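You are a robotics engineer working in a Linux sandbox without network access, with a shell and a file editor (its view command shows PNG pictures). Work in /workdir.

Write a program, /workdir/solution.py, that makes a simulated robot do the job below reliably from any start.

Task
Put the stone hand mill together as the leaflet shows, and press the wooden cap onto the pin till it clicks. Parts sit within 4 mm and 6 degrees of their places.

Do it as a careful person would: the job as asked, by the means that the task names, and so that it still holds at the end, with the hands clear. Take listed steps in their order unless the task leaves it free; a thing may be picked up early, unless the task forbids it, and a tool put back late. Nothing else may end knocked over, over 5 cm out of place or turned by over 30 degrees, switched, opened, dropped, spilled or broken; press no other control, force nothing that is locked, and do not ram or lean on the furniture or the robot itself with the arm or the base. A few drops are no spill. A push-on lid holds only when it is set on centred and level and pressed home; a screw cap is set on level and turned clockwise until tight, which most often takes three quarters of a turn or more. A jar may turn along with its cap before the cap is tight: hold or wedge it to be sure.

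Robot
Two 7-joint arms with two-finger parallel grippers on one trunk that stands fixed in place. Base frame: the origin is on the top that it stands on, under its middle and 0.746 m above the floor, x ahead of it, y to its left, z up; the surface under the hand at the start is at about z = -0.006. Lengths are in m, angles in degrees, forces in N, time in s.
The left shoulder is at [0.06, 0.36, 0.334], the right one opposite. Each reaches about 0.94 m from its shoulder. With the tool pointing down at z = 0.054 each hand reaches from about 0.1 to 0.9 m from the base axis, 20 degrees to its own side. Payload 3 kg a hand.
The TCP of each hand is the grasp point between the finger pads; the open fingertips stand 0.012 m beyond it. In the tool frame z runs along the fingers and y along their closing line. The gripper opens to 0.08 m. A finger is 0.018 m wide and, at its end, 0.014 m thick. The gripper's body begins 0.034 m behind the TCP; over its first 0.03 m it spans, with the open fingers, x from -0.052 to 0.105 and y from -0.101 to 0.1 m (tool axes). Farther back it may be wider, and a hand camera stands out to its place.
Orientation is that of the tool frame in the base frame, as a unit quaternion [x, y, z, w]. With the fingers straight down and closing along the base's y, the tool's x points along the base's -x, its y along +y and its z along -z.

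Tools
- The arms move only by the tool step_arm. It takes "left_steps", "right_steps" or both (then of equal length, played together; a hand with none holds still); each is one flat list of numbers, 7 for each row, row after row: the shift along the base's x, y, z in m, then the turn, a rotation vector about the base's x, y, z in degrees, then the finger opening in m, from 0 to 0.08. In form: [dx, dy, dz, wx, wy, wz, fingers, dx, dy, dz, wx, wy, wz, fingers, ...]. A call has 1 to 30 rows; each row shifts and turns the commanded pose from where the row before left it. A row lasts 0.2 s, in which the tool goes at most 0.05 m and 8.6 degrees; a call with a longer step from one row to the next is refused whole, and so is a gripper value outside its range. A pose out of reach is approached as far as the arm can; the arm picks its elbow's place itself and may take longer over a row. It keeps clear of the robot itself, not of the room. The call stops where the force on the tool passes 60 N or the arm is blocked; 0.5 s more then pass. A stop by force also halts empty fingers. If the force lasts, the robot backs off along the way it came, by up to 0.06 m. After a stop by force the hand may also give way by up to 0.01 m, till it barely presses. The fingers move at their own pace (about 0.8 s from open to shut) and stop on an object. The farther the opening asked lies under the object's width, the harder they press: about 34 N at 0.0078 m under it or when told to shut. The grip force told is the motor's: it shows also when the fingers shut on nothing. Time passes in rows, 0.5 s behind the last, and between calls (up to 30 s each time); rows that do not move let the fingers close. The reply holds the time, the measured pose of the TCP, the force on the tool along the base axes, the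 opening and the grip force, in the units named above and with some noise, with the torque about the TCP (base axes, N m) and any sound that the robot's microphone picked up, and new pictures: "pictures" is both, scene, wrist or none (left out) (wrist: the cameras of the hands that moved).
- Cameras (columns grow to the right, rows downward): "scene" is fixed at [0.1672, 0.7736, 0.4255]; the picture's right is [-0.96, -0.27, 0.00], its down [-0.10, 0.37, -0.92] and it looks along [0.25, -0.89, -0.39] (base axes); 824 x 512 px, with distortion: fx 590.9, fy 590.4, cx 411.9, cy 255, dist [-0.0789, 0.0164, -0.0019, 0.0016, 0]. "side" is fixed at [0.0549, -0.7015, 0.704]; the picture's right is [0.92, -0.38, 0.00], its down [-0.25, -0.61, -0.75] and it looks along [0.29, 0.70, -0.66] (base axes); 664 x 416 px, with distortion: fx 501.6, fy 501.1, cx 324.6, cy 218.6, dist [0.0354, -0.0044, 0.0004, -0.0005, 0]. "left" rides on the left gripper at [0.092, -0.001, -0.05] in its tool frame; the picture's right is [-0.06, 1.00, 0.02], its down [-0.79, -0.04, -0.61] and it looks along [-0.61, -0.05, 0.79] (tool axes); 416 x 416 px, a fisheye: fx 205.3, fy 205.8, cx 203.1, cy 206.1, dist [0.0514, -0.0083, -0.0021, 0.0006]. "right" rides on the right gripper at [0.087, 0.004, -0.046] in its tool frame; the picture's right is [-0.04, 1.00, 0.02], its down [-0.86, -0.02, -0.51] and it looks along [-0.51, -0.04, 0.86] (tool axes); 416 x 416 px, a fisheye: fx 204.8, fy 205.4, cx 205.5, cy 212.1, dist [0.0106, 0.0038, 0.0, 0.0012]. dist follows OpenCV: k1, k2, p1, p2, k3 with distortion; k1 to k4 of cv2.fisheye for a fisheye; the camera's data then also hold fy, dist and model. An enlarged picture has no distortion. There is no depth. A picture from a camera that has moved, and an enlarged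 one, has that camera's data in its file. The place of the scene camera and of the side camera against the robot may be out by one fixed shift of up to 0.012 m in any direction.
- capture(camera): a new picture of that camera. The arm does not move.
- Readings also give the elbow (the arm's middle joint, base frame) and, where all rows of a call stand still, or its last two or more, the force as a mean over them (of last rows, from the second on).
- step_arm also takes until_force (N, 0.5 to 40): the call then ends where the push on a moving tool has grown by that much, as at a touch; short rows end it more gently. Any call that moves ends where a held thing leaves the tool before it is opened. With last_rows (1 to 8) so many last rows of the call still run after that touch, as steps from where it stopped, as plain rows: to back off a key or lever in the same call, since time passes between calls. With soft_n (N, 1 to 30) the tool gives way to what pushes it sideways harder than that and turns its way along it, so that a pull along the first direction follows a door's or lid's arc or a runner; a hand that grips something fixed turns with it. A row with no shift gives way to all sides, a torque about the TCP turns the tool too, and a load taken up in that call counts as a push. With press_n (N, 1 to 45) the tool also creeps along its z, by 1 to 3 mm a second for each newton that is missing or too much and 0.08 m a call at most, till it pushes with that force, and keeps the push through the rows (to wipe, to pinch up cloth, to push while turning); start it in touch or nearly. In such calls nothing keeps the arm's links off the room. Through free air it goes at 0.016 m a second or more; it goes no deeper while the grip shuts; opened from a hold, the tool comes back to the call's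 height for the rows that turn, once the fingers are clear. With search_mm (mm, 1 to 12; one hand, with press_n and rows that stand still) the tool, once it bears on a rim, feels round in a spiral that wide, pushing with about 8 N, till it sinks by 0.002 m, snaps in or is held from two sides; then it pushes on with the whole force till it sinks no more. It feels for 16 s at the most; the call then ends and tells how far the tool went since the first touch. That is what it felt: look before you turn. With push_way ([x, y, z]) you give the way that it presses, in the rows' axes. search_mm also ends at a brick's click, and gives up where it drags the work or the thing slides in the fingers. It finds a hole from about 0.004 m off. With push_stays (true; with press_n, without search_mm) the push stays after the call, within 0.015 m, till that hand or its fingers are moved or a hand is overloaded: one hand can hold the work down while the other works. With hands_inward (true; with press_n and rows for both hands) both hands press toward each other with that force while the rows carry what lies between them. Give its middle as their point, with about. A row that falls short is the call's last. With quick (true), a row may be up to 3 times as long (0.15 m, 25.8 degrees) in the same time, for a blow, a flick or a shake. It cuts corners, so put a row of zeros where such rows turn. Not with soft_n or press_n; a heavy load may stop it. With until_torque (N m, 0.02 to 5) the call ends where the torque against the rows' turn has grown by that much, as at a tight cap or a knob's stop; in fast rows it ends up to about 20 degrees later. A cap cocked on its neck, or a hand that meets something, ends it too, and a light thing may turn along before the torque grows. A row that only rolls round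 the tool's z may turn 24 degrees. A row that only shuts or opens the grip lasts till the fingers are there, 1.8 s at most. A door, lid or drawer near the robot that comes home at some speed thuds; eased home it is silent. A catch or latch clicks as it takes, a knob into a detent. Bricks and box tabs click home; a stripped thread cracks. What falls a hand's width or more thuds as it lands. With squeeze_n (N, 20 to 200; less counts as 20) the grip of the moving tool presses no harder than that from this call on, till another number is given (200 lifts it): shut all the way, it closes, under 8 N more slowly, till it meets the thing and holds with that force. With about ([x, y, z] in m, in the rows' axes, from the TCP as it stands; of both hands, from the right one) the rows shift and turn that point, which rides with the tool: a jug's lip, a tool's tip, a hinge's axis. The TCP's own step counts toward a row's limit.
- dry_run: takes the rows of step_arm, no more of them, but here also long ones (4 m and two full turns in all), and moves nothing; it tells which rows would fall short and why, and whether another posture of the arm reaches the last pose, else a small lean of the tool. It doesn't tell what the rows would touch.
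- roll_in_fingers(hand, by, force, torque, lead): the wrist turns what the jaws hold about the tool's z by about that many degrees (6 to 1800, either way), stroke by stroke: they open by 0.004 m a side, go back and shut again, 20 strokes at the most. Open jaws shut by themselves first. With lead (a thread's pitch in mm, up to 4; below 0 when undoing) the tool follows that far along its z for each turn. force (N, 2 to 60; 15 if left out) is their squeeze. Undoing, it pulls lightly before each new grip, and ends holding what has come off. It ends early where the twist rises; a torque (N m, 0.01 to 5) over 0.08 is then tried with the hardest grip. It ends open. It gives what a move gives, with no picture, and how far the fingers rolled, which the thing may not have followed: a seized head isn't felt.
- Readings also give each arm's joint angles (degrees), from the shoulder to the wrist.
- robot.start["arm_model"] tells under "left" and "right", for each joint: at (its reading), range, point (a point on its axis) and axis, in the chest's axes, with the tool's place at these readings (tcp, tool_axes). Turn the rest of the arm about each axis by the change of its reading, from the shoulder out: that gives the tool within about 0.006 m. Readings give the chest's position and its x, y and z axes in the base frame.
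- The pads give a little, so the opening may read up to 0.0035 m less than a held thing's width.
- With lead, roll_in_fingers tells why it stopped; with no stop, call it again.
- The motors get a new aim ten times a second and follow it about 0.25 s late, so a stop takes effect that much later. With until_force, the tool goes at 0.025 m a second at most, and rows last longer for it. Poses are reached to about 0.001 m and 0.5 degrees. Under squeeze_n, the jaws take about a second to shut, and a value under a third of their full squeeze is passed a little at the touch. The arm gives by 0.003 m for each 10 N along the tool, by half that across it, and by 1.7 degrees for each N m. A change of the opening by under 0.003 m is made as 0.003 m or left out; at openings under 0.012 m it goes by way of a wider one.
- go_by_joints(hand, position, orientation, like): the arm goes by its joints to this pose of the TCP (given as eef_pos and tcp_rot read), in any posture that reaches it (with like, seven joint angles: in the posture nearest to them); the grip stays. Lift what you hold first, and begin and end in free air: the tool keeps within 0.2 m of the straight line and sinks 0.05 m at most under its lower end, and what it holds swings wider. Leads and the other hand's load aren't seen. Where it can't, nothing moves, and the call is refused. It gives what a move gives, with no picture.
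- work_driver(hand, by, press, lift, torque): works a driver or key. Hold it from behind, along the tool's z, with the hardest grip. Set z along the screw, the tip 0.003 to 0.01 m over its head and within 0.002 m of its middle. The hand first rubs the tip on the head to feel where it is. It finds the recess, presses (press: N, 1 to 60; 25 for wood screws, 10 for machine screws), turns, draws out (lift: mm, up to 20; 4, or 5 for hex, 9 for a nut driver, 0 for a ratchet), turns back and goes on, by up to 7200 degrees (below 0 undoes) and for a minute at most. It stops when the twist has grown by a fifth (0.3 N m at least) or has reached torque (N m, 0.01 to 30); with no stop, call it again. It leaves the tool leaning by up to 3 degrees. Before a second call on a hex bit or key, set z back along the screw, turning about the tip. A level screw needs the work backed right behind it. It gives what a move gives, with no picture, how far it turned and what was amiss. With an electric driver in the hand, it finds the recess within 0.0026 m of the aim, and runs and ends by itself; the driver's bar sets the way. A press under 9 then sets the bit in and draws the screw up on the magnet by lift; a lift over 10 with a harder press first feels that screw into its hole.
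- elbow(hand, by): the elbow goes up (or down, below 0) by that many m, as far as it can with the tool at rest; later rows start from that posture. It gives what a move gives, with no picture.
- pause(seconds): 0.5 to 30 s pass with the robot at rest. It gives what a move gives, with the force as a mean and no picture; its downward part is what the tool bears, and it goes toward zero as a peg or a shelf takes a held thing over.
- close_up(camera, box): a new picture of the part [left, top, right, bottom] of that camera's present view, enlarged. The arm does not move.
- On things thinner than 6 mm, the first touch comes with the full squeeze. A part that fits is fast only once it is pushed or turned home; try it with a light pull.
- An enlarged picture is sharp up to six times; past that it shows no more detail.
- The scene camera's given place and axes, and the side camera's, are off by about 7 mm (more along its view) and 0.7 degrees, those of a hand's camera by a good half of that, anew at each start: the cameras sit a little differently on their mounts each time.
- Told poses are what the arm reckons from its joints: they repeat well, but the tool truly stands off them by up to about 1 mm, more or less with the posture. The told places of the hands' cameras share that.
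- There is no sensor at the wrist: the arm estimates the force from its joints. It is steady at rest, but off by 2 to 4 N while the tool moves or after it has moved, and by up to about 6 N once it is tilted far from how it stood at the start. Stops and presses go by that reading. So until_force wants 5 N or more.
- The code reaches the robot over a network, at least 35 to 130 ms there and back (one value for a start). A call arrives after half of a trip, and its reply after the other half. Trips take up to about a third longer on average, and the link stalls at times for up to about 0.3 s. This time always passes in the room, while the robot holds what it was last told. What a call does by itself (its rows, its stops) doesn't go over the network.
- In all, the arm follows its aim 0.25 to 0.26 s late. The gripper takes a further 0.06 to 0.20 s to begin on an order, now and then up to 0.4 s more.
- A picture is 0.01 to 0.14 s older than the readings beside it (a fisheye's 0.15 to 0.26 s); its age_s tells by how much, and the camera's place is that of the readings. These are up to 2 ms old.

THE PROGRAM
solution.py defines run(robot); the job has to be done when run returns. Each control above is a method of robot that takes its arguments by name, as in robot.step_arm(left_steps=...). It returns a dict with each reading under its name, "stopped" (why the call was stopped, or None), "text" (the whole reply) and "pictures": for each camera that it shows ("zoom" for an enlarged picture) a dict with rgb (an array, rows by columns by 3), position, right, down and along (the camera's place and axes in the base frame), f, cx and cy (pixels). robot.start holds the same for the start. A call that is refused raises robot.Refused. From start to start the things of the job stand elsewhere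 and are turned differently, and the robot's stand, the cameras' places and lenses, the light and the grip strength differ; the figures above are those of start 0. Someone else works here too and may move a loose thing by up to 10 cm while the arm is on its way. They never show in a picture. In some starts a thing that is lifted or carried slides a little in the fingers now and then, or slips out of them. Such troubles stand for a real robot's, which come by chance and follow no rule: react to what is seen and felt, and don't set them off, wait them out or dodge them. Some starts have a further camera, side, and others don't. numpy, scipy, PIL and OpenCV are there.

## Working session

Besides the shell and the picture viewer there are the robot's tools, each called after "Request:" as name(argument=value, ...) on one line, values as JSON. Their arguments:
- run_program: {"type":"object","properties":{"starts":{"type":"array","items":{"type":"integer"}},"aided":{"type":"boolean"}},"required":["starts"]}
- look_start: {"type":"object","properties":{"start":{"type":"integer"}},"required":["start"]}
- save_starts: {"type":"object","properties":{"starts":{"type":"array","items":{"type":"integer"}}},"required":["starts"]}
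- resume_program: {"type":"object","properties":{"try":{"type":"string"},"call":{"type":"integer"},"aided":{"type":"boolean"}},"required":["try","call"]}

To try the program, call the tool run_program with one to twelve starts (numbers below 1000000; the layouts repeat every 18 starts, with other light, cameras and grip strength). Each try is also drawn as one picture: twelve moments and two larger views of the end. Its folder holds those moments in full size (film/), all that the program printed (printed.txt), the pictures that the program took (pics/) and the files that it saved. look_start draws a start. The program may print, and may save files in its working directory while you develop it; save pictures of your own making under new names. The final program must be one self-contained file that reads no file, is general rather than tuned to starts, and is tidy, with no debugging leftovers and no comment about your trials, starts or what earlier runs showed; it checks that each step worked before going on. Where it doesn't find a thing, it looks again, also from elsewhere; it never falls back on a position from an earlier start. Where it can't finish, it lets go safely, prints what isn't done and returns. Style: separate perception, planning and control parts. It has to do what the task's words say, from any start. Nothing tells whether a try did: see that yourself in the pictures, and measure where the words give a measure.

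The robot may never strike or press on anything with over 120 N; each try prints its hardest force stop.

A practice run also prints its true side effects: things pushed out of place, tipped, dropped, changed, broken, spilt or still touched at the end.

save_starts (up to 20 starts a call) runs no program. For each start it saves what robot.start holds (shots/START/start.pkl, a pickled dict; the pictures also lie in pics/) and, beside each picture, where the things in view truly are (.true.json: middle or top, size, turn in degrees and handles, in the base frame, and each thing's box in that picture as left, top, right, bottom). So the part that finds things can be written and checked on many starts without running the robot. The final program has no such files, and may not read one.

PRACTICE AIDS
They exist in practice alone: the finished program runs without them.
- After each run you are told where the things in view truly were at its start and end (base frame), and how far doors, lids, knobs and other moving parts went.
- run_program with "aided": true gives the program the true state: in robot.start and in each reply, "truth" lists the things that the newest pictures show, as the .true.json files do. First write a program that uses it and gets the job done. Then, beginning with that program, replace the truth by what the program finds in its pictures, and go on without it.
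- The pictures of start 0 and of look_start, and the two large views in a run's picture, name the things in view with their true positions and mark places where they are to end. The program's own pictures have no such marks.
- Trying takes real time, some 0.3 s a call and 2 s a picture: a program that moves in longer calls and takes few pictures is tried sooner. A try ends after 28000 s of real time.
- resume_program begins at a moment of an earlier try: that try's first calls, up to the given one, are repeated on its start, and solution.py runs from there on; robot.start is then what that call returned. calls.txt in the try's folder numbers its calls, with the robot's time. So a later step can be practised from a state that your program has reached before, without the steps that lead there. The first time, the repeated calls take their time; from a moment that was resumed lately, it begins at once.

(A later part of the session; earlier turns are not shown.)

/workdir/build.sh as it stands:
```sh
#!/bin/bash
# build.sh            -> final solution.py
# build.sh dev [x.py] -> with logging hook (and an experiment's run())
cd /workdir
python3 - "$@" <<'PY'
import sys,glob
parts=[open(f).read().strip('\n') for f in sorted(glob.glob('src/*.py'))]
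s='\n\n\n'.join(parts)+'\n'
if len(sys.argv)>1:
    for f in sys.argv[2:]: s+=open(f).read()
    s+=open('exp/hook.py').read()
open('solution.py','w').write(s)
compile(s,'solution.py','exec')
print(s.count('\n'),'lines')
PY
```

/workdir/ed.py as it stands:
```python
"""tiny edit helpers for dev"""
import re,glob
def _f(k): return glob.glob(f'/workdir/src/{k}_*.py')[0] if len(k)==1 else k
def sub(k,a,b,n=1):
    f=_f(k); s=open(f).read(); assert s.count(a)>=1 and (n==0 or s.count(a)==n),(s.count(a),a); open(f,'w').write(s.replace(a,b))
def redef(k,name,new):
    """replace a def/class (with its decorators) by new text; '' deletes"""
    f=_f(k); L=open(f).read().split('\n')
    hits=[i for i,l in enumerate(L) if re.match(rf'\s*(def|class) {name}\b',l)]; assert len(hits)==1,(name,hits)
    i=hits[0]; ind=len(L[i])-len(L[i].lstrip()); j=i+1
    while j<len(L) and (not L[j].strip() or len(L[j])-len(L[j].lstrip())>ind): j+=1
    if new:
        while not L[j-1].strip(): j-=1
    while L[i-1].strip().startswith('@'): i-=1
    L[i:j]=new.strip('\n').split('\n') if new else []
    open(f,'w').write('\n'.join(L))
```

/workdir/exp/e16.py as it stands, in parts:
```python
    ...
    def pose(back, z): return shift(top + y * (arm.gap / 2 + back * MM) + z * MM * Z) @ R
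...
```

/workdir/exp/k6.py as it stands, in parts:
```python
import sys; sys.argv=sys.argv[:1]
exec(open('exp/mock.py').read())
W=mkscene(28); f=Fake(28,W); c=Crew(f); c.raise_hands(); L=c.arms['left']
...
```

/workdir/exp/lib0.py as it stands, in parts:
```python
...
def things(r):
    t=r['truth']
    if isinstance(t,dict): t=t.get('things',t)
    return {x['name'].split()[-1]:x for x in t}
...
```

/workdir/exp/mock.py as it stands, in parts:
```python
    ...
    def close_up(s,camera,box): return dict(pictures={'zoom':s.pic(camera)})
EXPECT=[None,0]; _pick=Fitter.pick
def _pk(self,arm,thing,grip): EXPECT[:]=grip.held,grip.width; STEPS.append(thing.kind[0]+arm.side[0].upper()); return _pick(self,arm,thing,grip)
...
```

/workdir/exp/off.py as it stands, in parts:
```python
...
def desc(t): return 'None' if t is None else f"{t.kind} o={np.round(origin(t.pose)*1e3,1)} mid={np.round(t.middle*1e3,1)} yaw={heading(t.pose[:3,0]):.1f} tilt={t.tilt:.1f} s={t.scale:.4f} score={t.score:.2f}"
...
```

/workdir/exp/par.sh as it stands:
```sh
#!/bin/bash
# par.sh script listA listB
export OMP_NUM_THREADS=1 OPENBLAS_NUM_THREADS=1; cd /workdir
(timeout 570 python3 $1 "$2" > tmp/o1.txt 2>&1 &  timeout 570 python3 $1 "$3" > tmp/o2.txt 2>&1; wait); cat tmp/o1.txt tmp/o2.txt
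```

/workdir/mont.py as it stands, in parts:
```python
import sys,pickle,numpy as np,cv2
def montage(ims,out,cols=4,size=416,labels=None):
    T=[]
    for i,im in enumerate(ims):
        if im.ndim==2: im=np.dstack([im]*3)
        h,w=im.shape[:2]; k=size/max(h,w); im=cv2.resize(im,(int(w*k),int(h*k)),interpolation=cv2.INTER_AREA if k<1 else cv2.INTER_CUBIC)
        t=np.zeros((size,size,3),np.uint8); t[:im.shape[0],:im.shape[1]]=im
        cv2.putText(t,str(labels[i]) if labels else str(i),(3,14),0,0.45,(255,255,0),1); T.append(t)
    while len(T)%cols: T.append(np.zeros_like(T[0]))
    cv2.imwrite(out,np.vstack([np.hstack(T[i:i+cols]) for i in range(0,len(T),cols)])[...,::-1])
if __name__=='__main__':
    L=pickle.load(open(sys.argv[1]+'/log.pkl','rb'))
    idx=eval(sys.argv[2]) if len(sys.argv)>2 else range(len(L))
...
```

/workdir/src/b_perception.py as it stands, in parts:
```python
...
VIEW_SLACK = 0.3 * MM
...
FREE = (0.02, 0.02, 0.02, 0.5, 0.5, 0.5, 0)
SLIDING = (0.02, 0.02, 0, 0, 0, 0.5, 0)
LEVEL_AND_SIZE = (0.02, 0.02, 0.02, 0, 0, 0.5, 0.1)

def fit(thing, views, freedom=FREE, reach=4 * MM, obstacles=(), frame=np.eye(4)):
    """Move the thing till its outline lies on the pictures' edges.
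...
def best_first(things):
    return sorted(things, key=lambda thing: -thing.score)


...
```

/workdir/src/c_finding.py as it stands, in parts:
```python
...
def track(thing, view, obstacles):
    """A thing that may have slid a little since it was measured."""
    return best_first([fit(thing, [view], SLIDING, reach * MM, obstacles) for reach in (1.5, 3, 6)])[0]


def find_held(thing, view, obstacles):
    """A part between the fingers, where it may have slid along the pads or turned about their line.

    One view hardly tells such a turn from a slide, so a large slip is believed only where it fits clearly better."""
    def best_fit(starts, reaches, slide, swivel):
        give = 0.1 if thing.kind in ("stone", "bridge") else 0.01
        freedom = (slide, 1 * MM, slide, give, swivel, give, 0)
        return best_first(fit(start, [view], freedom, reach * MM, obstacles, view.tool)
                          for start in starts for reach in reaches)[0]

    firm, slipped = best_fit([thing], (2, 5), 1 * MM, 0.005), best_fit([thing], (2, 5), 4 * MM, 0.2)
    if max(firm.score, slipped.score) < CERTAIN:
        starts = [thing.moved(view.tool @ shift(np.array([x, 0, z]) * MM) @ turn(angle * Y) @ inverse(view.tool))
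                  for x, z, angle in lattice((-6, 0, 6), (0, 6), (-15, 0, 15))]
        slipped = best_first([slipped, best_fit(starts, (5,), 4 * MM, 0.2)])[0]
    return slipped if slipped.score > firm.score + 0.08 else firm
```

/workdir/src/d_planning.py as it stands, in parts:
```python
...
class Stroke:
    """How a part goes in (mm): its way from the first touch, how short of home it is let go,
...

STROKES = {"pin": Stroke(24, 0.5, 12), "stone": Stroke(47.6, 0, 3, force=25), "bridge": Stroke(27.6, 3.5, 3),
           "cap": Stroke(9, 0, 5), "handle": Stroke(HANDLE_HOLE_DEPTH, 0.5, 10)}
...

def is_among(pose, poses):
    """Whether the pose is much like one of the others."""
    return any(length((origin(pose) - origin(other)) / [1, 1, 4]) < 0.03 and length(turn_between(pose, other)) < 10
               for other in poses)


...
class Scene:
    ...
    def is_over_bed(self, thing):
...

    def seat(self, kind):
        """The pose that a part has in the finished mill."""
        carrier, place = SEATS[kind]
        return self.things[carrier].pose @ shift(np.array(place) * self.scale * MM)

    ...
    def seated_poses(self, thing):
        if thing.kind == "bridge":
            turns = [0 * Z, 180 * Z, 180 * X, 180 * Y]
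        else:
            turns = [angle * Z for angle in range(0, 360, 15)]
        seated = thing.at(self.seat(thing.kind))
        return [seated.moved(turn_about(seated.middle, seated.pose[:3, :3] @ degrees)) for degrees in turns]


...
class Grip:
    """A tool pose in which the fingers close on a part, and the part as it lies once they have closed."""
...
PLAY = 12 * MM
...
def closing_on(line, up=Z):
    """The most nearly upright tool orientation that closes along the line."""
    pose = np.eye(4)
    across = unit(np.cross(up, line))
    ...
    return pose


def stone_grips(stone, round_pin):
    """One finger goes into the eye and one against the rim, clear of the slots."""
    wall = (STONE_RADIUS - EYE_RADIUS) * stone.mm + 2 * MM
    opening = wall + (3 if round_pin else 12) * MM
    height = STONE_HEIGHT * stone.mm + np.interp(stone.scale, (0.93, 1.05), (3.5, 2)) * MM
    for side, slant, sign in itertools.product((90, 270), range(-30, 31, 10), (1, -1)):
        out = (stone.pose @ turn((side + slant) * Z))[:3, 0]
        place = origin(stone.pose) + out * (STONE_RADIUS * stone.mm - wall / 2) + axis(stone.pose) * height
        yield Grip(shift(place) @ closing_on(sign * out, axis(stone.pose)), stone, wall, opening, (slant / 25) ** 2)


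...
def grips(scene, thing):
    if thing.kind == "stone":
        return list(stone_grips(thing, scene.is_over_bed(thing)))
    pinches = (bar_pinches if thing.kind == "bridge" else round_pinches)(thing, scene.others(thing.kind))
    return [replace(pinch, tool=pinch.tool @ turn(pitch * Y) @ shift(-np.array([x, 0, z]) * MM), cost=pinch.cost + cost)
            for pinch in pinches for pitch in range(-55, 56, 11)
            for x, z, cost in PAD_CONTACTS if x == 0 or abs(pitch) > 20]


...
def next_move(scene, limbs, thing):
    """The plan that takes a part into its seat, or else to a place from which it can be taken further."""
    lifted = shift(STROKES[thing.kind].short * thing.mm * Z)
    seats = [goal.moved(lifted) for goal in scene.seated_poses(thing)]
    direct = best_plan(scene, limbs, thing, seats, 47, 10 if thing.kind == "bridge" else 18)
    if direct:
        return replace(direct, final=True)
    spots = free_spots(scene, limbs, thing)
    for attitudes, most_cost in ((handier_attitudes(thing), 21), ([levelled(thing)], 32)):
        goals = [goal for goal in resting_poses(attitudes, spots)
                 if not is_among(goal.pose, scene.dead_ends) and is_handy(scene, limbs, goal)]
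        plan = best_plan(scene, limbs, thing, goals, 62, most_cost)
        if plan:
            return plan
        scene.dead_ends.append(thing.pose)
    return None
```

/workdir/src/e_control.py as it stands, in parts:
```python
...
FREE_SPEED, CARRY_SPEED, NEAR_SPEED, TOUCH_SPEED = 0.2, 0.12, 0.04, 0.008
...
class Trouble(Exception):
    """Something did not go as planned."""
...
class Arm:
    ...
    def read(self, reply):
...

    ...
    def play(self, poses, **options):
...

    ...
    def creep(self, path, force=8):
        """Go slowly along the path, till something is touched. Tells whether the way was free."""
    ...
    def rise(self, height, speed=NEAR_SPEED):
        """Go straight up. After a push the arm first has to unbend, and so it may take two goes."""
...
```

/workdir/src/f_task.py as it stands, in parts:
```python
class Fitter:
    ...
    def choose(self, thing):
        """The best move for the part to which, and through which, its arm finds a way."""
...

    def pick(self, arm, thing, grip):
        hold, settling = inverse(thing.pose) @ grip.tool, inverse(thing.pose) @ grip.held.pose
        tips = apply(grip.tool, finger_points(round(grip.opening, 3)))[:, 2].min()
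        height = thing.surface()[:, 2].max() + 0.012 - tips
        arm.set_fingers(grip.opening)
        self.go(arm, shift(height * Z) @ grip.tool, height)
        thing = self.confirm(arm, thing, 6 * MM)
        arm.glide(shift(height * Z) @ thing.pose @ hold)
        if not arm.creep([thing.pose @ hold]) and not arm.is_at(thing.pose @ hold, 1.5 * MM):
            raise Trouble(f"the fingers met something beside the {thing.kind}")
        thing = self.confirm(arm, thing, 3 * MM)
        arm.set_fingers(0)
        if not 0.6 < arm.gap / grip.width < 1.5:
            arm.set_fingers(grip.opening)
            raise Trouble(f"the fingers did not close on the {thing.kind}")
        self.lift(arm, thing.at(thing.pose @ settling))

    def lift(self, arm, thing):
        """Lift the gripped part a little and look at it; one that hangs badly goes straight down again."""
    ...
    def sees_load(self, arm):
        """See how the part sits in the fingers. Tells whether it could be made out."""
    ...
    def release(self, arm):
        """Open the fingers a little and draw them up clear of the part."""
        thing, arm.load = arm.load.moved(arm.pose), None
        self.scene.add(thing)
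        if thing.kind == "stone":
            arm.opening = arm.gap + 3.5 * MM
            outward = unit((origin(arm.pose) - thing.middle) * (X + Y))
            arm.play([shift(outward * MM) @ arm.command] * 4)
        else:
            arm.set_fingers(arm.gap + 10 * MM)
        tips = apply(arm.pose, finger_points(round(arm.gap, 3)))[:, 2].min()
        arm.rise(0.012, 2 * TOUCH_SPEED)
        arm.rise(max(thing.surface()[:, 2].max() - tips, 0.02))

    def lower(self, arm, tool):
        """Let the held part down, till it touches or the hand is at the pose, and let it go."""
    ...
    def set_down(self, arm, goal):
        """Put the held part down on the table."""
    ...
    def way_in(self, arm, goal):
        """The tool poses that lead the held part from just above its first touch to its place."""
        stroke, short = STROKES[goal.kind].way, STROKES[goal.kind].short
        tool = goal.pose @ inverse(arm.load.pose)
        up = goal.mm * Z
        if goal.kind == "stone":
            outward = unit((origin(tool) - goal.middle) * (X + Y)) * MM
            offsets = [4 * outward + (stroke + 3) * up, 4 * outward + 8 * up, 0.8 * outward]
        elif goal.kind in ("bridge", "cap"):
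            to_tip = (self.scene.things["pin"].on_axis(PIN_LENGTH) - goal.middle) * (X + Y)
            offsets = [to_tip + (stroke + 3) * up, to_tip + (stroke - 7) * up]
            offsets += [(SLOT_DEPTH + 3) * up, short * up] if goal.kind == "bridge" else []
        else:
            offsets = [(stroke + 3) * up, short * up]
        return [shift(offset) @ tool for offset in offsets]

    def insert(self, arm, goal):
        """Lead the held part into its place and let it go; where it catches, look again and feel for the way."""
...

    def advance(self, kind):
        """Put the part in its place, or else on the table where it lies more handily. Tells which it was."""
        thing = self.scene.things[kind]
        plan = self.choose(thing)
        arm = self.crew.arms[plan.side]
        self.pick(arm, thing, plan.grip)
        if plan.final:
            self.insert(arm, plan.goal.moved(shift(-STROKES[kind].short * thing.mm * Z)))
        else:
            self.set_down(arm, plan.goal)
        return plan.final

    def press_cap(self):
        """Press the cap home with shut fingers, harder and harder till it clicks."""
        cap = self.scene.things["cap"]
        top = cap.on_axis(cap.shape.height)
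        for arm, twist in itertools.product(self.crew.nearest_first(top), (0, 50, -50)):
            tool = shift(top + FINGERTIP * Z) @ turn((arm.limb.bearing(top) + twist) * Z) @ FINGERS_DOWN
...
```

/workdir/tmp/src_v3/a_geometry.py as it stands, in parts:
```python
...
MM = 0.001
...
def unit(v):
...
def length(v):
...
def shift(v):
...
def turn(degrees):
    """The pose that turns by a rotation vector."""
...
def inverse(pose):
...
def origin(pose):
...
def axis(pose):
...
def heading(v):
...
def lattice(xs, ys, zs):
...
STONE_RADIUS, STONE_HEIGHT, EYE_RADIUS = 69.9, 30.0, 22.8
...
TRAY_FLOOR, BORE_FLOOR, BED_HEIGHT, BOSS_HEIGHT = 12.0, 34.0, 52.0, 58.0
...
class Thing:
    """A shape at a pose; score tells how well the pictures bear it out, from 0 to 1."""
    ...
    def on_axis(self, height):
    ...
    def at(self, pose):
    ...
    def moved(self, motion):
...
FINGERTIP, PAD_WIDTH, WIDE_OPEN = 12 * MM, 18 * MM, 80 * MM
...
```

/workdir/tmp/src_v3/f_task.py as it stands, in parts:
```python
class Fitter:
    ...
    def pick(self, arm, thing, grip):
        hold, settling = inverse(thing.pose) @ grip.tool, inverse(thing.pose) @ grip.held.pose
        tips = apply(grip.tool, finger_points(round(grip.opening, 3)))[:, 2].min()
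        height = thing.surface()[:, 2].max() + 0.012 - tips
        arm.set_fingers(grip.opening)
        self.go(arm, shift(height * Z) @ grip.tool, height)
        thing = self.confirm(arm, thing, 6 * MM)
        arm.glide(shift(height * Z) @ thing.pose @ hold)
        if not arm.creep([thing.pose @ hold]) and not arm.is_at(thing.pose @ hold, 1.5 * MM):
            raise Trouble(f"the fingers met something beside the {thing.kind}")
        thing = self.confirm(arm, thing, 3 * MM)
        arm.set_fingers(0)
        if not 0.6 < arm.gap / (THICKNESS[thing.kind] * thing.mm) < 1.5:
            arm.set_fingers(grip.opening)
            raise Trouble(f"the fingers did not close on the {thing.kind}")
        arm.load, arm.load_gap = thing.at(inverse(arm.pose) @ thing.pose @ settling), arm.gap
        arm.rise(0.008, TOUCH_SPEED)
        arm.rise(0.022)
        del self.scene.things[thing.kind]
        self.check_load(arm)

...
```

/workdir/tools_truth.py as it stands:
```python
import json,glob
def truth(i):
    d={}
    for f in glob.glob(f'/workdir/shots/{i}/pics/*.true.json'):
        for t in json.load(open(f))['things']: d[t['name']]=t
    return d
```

```bash
cd /workdir && cp -r src tmp/src_v4 && python3 - <<'EOF'
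exec(open('ed.py').read())
sub('b','SLIDING = (0.02, 0.02, 0, 0, 0, 0.5, 0)','SLIDING = (0.02, 0.02, 0, 0, 0, 0.5, 0)\nTRACKED = (0.02, 0.02, VIEW_SLACK, 0, 0, 0.5, 0)')
sub('c','fit(thing, [view], SLIDING, reach * MM, obstacles)','fit(thing, [view], TRACKED, reach * MM, obstacles)')
sub('d','"stone": Stroke(47.6, 0, 3, force=25)','"stone": Stroke(47.6, 6, 3, force=18)')
redef('d','stone_grips','''
def stone_grips(scene, stone):
    """One finger goes into the eye and one against the rim, clear of the slots.

    The fingers bear the stone only if they reach far down its wall; beside the pin there is room for their tips alone."""
    wall, top = (STONE_RADIUS - EYE_RADIUS) * stone.mm + 2 * MM, stone.on_axis(STONE_HEIGHT)
    depth, opening, to_pin = min(STONE_HEIGHT * stone.mm - 4 * MM, 26 * MM), wall + PLAY, 0 * Z
    if scene.is_round_pin(stone):
        depth, opening = np.interp(stone.scale, (0.93, 1.05), (8.5, 10)) * MM, wall + 4 * MM
        to_pin = origin(scene.seat("stone")) - origin(stone.pose)
    for side, slant, sign in itertools.product((90, 270), range(-30, 31, 10), (1, -1)):
        out = (stone.pose @ turn((side + slant) * Z))[:3, 0]
        place = top + out * (STONE_RADIUS * stone.mm - wall / 2) + axis(stone.pose) * (FINGERTIP - depth)
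        if to_pin @ out < MM:
            yield Grip(shift(place) @ closing_on(sign * out, axis(stone.pose)), stone, wall, opening, (slant / 25) ** 2)
''')
sub('d','stone_grips(thing, scene.is_over_bed(thing))','stone_grips(scene, thing)')
sub('d','''    def seat(self, kind):''','''    def is_round_pin(self, stone):
        return length(origin(stone.pose) - origin(self.seat("stone"))) < EYE_RADIUS * stone.mm

    def seat(self, kind):''')
sub('d','''            turns = [0 * Z, 180 * Z, 180 * X, 180 * Y]
        else:''','''            turns = [0 * Z, 180 * Z, 180 * X, 180 * Y]
        elif thing.kind == "stone" and self.is_round_pin(thing):
            turns = [(heading(thing.pose[:3, 0]) - heading(self.seat("stone")[:3, 0])) * Z]
        else:''')
sub('f','''    def pick(self, arm, thing, grip):
''','''    def grasp(self, arm, thing, grip):
''')
sub('f','''        self.lift(arm, thing.at(thing.pose @ settling))

    def lift(self, arm, thing):''','''        arm.load, arm.load_gap = thing.at(inverse(arm.pose) @ thing.pose @ settling), arm.gap

    def lift(self, arm):''')
redef('f','lift','''
    def lift(self, arm):
        """Lift the gripped part a little and look at it; one that hangs badly goes straight down again."""
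        start, load = arm.command, arm.load
        arm.rise(0.008, TOUCH_SPEED)
        arm.rise(0.022)
        del self.scene.things[load.kind]
        if not self.sees_load(arm) or length(arm.load.middle - load.middle) > 0.01 or arm.gap < 0.8 * arm.load_gap:
            self.lower(arm, start)
            raise Trouble(f"the {load.kind} did not sit well in the fingers")
''')
sub('f','''            outward = unit((origin(tool) - goal.middle) * (X + Y)) * MM
            offsets = [4 * outward + (stroke + 3) * up, 4 * outward + 8 * up, 0.8 * outward]
''','''            aside = 10.5 * MM * away_from(goal, tool)
            offsets = [aside + (stroke + 3) * up, aside + short * up]
''')
sub('f','''            outward = unit((origin(arm.pose) - thing.middle) * (X + Y))
            arm.play([shift(outward * MM) @ arm.command] * 4)
''','''            arm.play([shift(MM * away_from(thing, arm.pose)) @ arm.command] * 4)
''')
sub('d','''def is_among(''','''def away_from(thing, tool):
    """The level direction from a thing's middle to the hand."""
    return unit((origin(tool) - thing.middle) * (X + Y))


def is_among(''')
sub('f','''    def advance(self, kind):''','''    def centre_stone(self, arm, goal):
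        """The stone was set on off centre, to leave room for the finger beside the pin: ease it down over the boss."""
        tool = goal.pose @ inverse(arm.load.pose)
        aside, outward = (arm.load.moved(arm.pose).middle - goal.middle) * (X + Y), MM * away_from(goal, tool)
        above = (BOSS_HEIGHT - BED_HEIGHT + 2) * goal.mm * Z
        arm.creep([shift(offset) @ tool for offset in (aside + above, 4 * outward + above, 0.8 * outward)], 25)
        self.release(arm)

    def advance(self, kind):''')
redef('f','advance','''
    def advance(self, kind):
        """Take the part to the mill, or else to a place on the table where it lies more handily. Tells which it was."""
        thing = self.scene.things[kind]
        plan = self.choose(thing)
        arm, seated = self.crew.arms[plan.side], plan.goal.moved(shift(-STROKES[kind].short * thing.mm * Z))
        self.grasp(arm, thing, plan.grip)
        if kind == "stone" and self.scene.is_round_pin(thing):
            self.centre_stone(arm, seated)
        elif plan.final:
            self.lift(arm)
            self.insert(arm, seated)
        else:
            self.lift(arm)
            self.set_down(arm, plan.goal)
        return plan.final
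''')
sub('d','''        return replace(direct, final=True)
''','''        return replace(direct, final=True)
    if thing.kind == "stone" and scene.is_round_pin(thing):
        return None
''')
sub('exp/mock.py','Fitter.pick','Fitter.grasp',0); sub('exp/mock.py',"'pick'","'grasp'",0)
EOF
cat > exp/k18.py <<'EOF'
exec(open('exp/off.py').read())
np.set_printoptions(precision=1)
V=load('032_start62')
stone = Thing('stone', shift([0.2985, 0.2053, 0.0021]) @ turn(104 * Z), 1.06)
for i in (3,9):
    v=V[i]; f=best_first(fit(stone.moved(v.tool@turn(a*X)@inverse(v.tool)),[v],(4*MM,2*MM,4*MM,.1,.1,.1,0),4*MM,[],v.tool) for a in(-8,-4,0,4,8))[0]; print(desc(f))
    for j in (i+1,i+2):
        t=f.moved(V[j].tool@inverse(v.tool)); t0=time.time(); h=find_held(t,V[j],[]); print('  ',desc(h),(h.middle-t.middle)*1e3,time.time()-t0)
EOF
python3 exp/k18.py
```

```text
stone o=[298.5 204.7   9.3] mid=[298.5 204.6  25.2] yaw=104.1 tilt=0.1 s=1.0600 score=0.79
   stone o=[296.5 204.9  43. ] mid=[297.9 205.2  58.9] yaw=104.2 tilt=5.1 s=1.0600 score=0.77 [-0.4 -0.1 -6.4] 0.1413102149963379
   stone o=[296.5 204.7  42.7] mid=[297.9 205.   58.5] yaw=104.1 tilt=5.2 s=1.0600 score=0.76 [-0.3 -0.1 -6.4] 0.14505910873413086
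stone o=[298.4 206.    9.6] mid=[298.3 206.   25.5] yaw=103.9 tilt=0.1 s=1.0600 score=0.80
   stone o=[298.4 206.4  50.5] mid=[298.3 206.4  66.4] yaw=105.2 tilt=0.4 s=1.0600 score=0.19 [-0.1  0.   0.3] 0.7205710411071777
   stone o=[299.3 206.3  49.1] mid=[298.5 206.1  65. ] yaw=103.5 tilt=2.8 s=1.0600 score=0.17 [-0.1  0.1  0.1] 0.6931524276733398
```

```bash
cd /workdir && python3 - <<'EOF'
exec(open('ed.py').read())
sub('c','''        starts = [thing.moved(view.tool @ shift(np.array([x, 0, z]) * MM) @ turn(angle * Y) @ inverse(view.tool))
                  for x, z, angle in lattice((-6, 0, 6), (0, 6), (-15, 0, 15))]''','''        sag = 8 * X if thing.kind == "stone" else 15 * Y
        starts = [thing.moved(view.tool @ shift(np.array([x, 0, z]) * MM) @ turn(sign * sag) @ inverse(view.tool))
                  for x, z, sign in lattice((-6, 0, 6), (0, 6), (-1, 0, 1))]''')
sub('f','load.middle) > 0.01 or','load.middle) > 0.012 or')
EOF
./build.sh dev exp/trace.py && time exp/par.sh exp/mock.py "range(9)" "[*range(9,18)]" | cut -c1-150
```

```text
2169 lines
0 pL(12:1.0) sR(12:0.4) sR bR(25:0.8,1.0) cR(0:1.0) hL(12:1.0) | The mill is assembled. | [] 107p 296c 9s
1 pL(12:1.0) sR(12:0.4) sR bR(25:0.7,1.0) cL(12:1.0) hL(12:1.0) | The mill is assembled. | [] 107p 296c 16s
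2 pL(12:1.0) sR(12:0.4) sR bL(25:0.7,1.0) cL(0:1.0) hL(12:1.0) | The mill is assembled. | ['r edge@raise_hands', 'r edge@find_base/park'] 107p 301c 9s
3 pL(12:1.0) sR(12:0.5) sR bL bL(40:1.0,1.0) cR(0:1.0) hR(12:1.0) | The mill is assembled. | [] 113p 331c 14s
4 pR(12:1.0) sR(12:0.4) sR bR(25:0.7,1.0) cL(12:1.0) hL(12:1.0) | The mill is assembled. | [] 107p 296c 15s
5 pL(12:1.0) sR(0:0.4) sR bR bR bL bR(25:0.7,1.0) cL(0:1.0) hR(12:1.0) | The mill is assembled. | ['r edge@raise_hands', 'r edge@find_base'] 127p 399c
6 pL(12:1.0) sR(12:0.5) sR bR bL(40:1.0,1.0) cL(12:1.0) hR(12:1.0) | The mill is assembled. | [] 114p 325c 17s
7 pL(12:1.0) sR(12:0.4) sR bL bR bL(25:0.8,1.0) cL(0:1.0) hL(12:1.0) | The mill is assembled. | ['r edge@raise_hands', 'r edge@find_base/park'] 121p 3
8 pR(12:1.0) sR(12:0.4) sR bR(25:0.6,1.0) cR(25:1.0) hL(12:1.0) | The mill is assembled. | [] 107p 296c 12s
9 pL(12:1.0) sR(12:0.4) sR bL bL(40:0.9,1.0) cR(0:1.0) hR(12:1.0) | The mill is assembled. | [] 114p 329c 14s
10 pR(12:1.0) sL(12:0.4) sL bR(40:0.8,1.0) cR(12:1.0) hL hR(0:1.0) | The mill is assembled. | [] 114p 335c 16s
11 pR(12:1.0) sR(12:0.4) sR bR(25:0.9,1.0) cL(12:1.0) hR(12:1.0) | The mill is assembled. | [] 107p 292c 13s
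12 pR(12:1.0) sR(12:0.4) sR bR(40:0.9,1.0) cR(0:1.0) hR(0:1.0) | The mill is assembled. | [] 107p 290c 7s
13 pL(12:1.0) sR(12:0.4) sR bL(40:0.9,1.0) cL(0:1.0) hL(12:1.0) | The mill is assembled. | [] 107p 297c 11s
14 pL(12:1.0) sR(12:0.4) sR bL(25:0.9,1.0) cL(0:1.0) hR(12:1.0) | The mill is assembled. | [] 107p 302c 9s
15 pL(12:1.0) sR(12:0.4) sR bL(40:0.9,1.0) cL(0:1.0) hL(12:1.0) | The mill is assembled. | [] 107p 297c 9s
16 pR(12:1.0) sR(12:0.4) sR bL(40:0.9,1.0) cR(0:1.0) hL(12:1.0) | The mill is assembled. | [] 107p 295c 8s
17 pR(12:1.0) sL(12:0.4) sL bR bL(25:0.8,1.0) cR(12:1.0) hL(0:1.0) | The mill is assembled. | [] 113p 346c 19s
real	2m34.384s
user	4m19.702s
sys	0m0.610s
```

Request:
run_program(starts=[62,75,78,80,81,82])

```text
start 62: the program ran to its end; ended at 789 s after 502 calls; force stops 0; side effects: none; picture: runs/034_start62/film.png
truly, at the start (base frame, m): stone mill base middle [0.355, -0.033, 0.023], turned -94.0 degrees; steel pivot pin middle [0.404, -0.229, 0.038], turned 27.0 degrees; upper millstone middle [0.3, 0.205, 0.018], turned 104.0 degrees; wooden bridge middle [0.326, -0.417, 0.001], turned 170.0 degrees; wooden mill handle middle [0.278, -0.252, 0.052], turned 58.0 degrees; wooden pin cap middle [0.235, -0.361, 0.004], turned 167.0 degrees; beech socket board middle [0.362, -0.283, 0.005], turned -83.0 degrees; hand mill leaflet middle [0.616, 0.004, 0.124], turned -84.0 degrees; square beech board middle [0.275, 0.187, -0.003], turned -86.0 degrees
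truly, at the end (base frame, m): stone mill base middle [0.355, -0.034, 0.023], turned -94.0 degrees; steel pivot pin middle [0.355, -0.034, 0.063], turned 37.0 degrees; upper millstone middle [0.355, -0.034, 0.064], turned 43.0 degrees; wooden bridge middle [0.355, -0.034, 0.079], turned -137.0 degrees; wooden mill handle middle [0.319, 0.005, 0.106], turned 89.0 degrees; wooden pin cap middle [0.355, -0.034, 0.101], turned 75.0 degrees
Trouble: the stone slipped out of the fingers.
The mill is assembled.
pictures 123 cpu 163

start 75: the program ran to its end; ended at 746 s after 475 calls; force stops 0; side effects: none; picture: runs/034_start75/film.png
truly, at the start (base frame, m): stone mill base middle [0.247, 0.014, 0.026], turned -81.0 degrees; steel pivot pin middle [0.346, -0.182, 0.039], turned 23.0 degrees; upper millstone middle [0.316, 0.283, 0.022], turned -88.0 degrees; wooden bridge middle [0.239, -0.354, 0.013], turned 130.0 degrees; wooden mill handle middle [0.394, -0.202, 0.042], turned -150.0 degrees; wooden pin cap middle [0.399, -0.316, 0.008], turned -78.0 degrees; hand mill leaflet middle [0.544, 0.009, 0.131], turned -90.0 degrees; square beech board middle [0.3, 0.255, 0.003], turned -96.0 degrees; beech socket board middle [0.292, -0.252, 0.009], turned -89.0 degrees
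truly, at the end (base frame, m): stone mill base middle [0.248, 0.013, 0.026], turned -81.0 degrees; steel pivot pin middle [0.248, 0.013, 0.062], turned -3.0 degrees; upper millstone middle [0.247, 0.013, 0.062], turned -136.0 degrees; wooden bridge middle [0.248, 0.013, 0.075], turned 44.0 degrees; wooden mill handle middle [0.281, -0.021, 0.099], turned -87.0 degrees; wooden pin cap middle [0.248, 0.014, 0.096], turned 2.0 degrees
The mill is assembled.
pictures 112 cpu 149

start 78: the program ran to its end; ended at 2946 s after 1689 calls; force stops 0; side effects: none; picture: runs/034_start78/film.png
truly, at the start (base frame, m): stone mill base middle [0.351, -0.027, 0.019], turned -92.0 degrees; steel pivot pin middle [0.375, -0.245, 0.032], turned -72.0 degrees; upper millstone middle [0.304, 0.245, 0.016], turned 127.0 degrees; wooden bridge middle [0.248, -0.389, 0.001], turned 97.0 degrees; wooden mill handle middle [0.436, -0.235, 0.035], turned -9.0 degrees; wooden pin cap middle [0.217, -0.264, 0.003], turned -156.0 degrees; beech socket board middle [0.337, -0.29, 0.004], turned -85.0 degrees; hand mill leaflet middle [0.611, 0.007, 0.125], turned -85.0 degrees; square beech board middle [0.28, 0.18, -0.003], turned -82.0 degrees
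truly, at the end (base frame, m): stone mill base middle [0.351, -0.026, 0.019], turned -92.0 degrees; steel pivot pin middle [0.351, -0.026, 0.055], turned -99.0 degrees; upper millstone middle [0.35, -0.026, 0.055], turned 60.0 degrees; wooden bridge middle [0.066, -0.209, 0.001], turned -119.0 degrees; wooden mill handle middle [0.436, -0.235, 0.035], turned -9.0 degrees; wooden pin cap middle [0.217, -0.264, 0.003], turned -156.0 degrees
Trouble: the bridge slipped out of the fingers.
Trouble: the bridge slipped out of the fingers.
Trouble: the bridge is no longer where it was.
Trouble: the bridge is not to be found.
Trouble: the bridge is not to be found.
Trouble: the bridge is not to be found.
Trouble: the bridge is not to be found.
Trouble: the bridge is not to be found.
Trouble: the bridge is not to be found.
Trouble: the bridge is not to be found.
Trouble: the bridge is not to be found.
Trouble: the bridge is not to be found.
Not done: the bridge is not home.
Not done: the cap is not home.
Not done: the handle is not home.
pictures 451 cpu 981

start 80: the program ran to its end; ended at 882 s after 556 calls; force stops 0; side effects: none; picture: runs/034_start80/film.png
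truly, at the start (base frame, m): stone mill base middle [0.355, -0.033, 0.023], turned -94.0 degrees; steel pivot pin middle [0.404, -0.229, 0.038], turned 27.0 degrees; upper millstone middle [0.3, 0.205, 0.018], turned 104.0 degrees; wooden bridge middle [0.326, -0.417, 0.001], turned 170.0 degrees; wooden mill handle middle [0.279, -0.252, 0.052], turned 58.0 degrees; wooden pin cap middle [0.235, -0.361, 0.004], turned 167.0 degrees; hand mill leaflet middle [0.616, 0.004, 0.124], turned -84.0 degrees; beech socket board middle [0.362, -0.283, 0.005], turned -83.0 degrees
truly, at the end (base frame, m): stone mill base middle [0.355, -0.033, 0.023], turned -94.0 degrees; steel pivot pin middle [0.355, -0.033, 0.063], turned 27.0 degrees; upper millstone middle [0.355, -0.033, 0.064], turned 46.0 degrees; wooden bridge middle [0.355, -0.033, 0.079], turned -134.0 degrees; wooden mill handle middle [0.316, 0.004, 0.106], turned 77.0 degrees; wooden pin cap middle [0.355, -0.033, 0.102], turned -122.0 degrees
Trouble: the stone slipped out of the fingers.
Trouble: the bridge is no longer where it was.
The mill is assembled.
pictures 138 cpu 188

start 81: the program ran to its end; ended at 2816 s after 1702 calls; force stops 0; side effects: none; picture: runs/034_start81/film.png
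truly, at the start (base frame, m): stone mill base middle [0.318, -0.003, 0.024], turned -79.0 degrees; steel pivot pin middle [0.367, -0.19, 0.039], turned 170.0 degrees; upper millstone middle [0.304, 0.253, 0.019], turned 149.0 degrees; wooden bridge middle [0.252, -0.366, 0.003], turned -167.0 degrees; wooden mill handle middle [0.393, -0.211, 0.053], turned -43.0 degrees; wooden pin cap middle [0.363, -0.377, 0.005], turned -162.0 degrees; hand mill leaflet middle [0.6, -0.007, 0.126], turned -91.0 degrees; square beech board middle [0.282, 0.261, -0.002], turned -111.0 degrees; beech socket board middle [0.315, -0.234, 0.006], turned -94.0 degrees
truly, at the end (base frame, m): stone mill base middle [0.318, -0.003, 0.024], turned -79.0 degrees; steel pivot pin middle [0.318, -0.003, 0.065], turned 154.0 degrees; upper millstone middle [0.318, -0.002, 0.065], turned 45.0 degrees; wooden bridge middle [0.195, -0.43, 0.003], turned -164.0 degrees; wooden mill handle middle [0.393, -0.211, 0.053], turned -43.0 degrees; wooden pin cap middle [0.363, -0.377, 0.005], turned -162.0 degrees
Trouble: the bridge is no longer where it was.
Trouble: the bridge is not to be found.
Trouble: the bridge is not to be found.
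Trouble: the bridge is not to be found.
Trouble: the bridge is not to be found.
Trouble: the bridge is not to be found.
Trouble: the bridge is not to be found.
Trouble: the bridge is not to be found.
Trouble: the bridge is not to be found.
Trouble: the bridge is not to be found.
Trouble: the bridge is not to be found.
Trouble: the bridge is not to be found.
Not done: the bridge is not home.
Not done: the cap is not home.
Not done: the handle is not home.
pictures 445 cpu 858

start 82: the program ran to its end; ended at 999 s after 659 calls; force stops 0; side effects: none; picture: runs/034_start82/film.png
truly, at the start (base frame, m): stone mill base middle [0.312, -0.088, 0.026], turned -93.0 degrees; steel pivot pin middle [0.363, -0.265, 0.04], turned 126.0 degrees; upper millstone middle [0.358, 0.152, 0.021], turned -26.0 degrees; wooden bridge middle [0.316, -0.463, 0.006], turned -32.0 degrees; wooden mill handle middle [0.176, -0.259, 0.009], turned 79.0 degrees; wooden pin cap middle [0.387, -0.323, 0.018], turned -103.0 degrees; hand mill leaflet middle [0.603, -0.1, 0.129], turned -100.0 degrees; beech socket board middle [0.313, -0.307, 0.009], turned -95.0 degrees; square beech board middle [0.322, 0.14, 0.001], turned -96.0 degrees
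truly, at the end (base frame, m): stone mill base middle [0.312, -0.088, 0.026], turned -93.0 degrees; steel pivot pin middle [0.313, -0.088, 0.065], turned 147.0 degrees; upper millstone middle [0.313, -0.088, 0.065], turned -60.0 degrees; wooden bridge middle [0.313, -0.088, 0.08], turned 121.0 degrees; wooden mill handle middle [0.357, -0.061, 0.105], turned 98.0 degrees; wooden pin cap middle [0.313, -0.088, 0.101], turned -43.0 degrees
Trouble: the cap is no longer where it was.
Trouble: the left arm was stopped on its way.
The mill is assembled.
pictures 164 cpu 221
```

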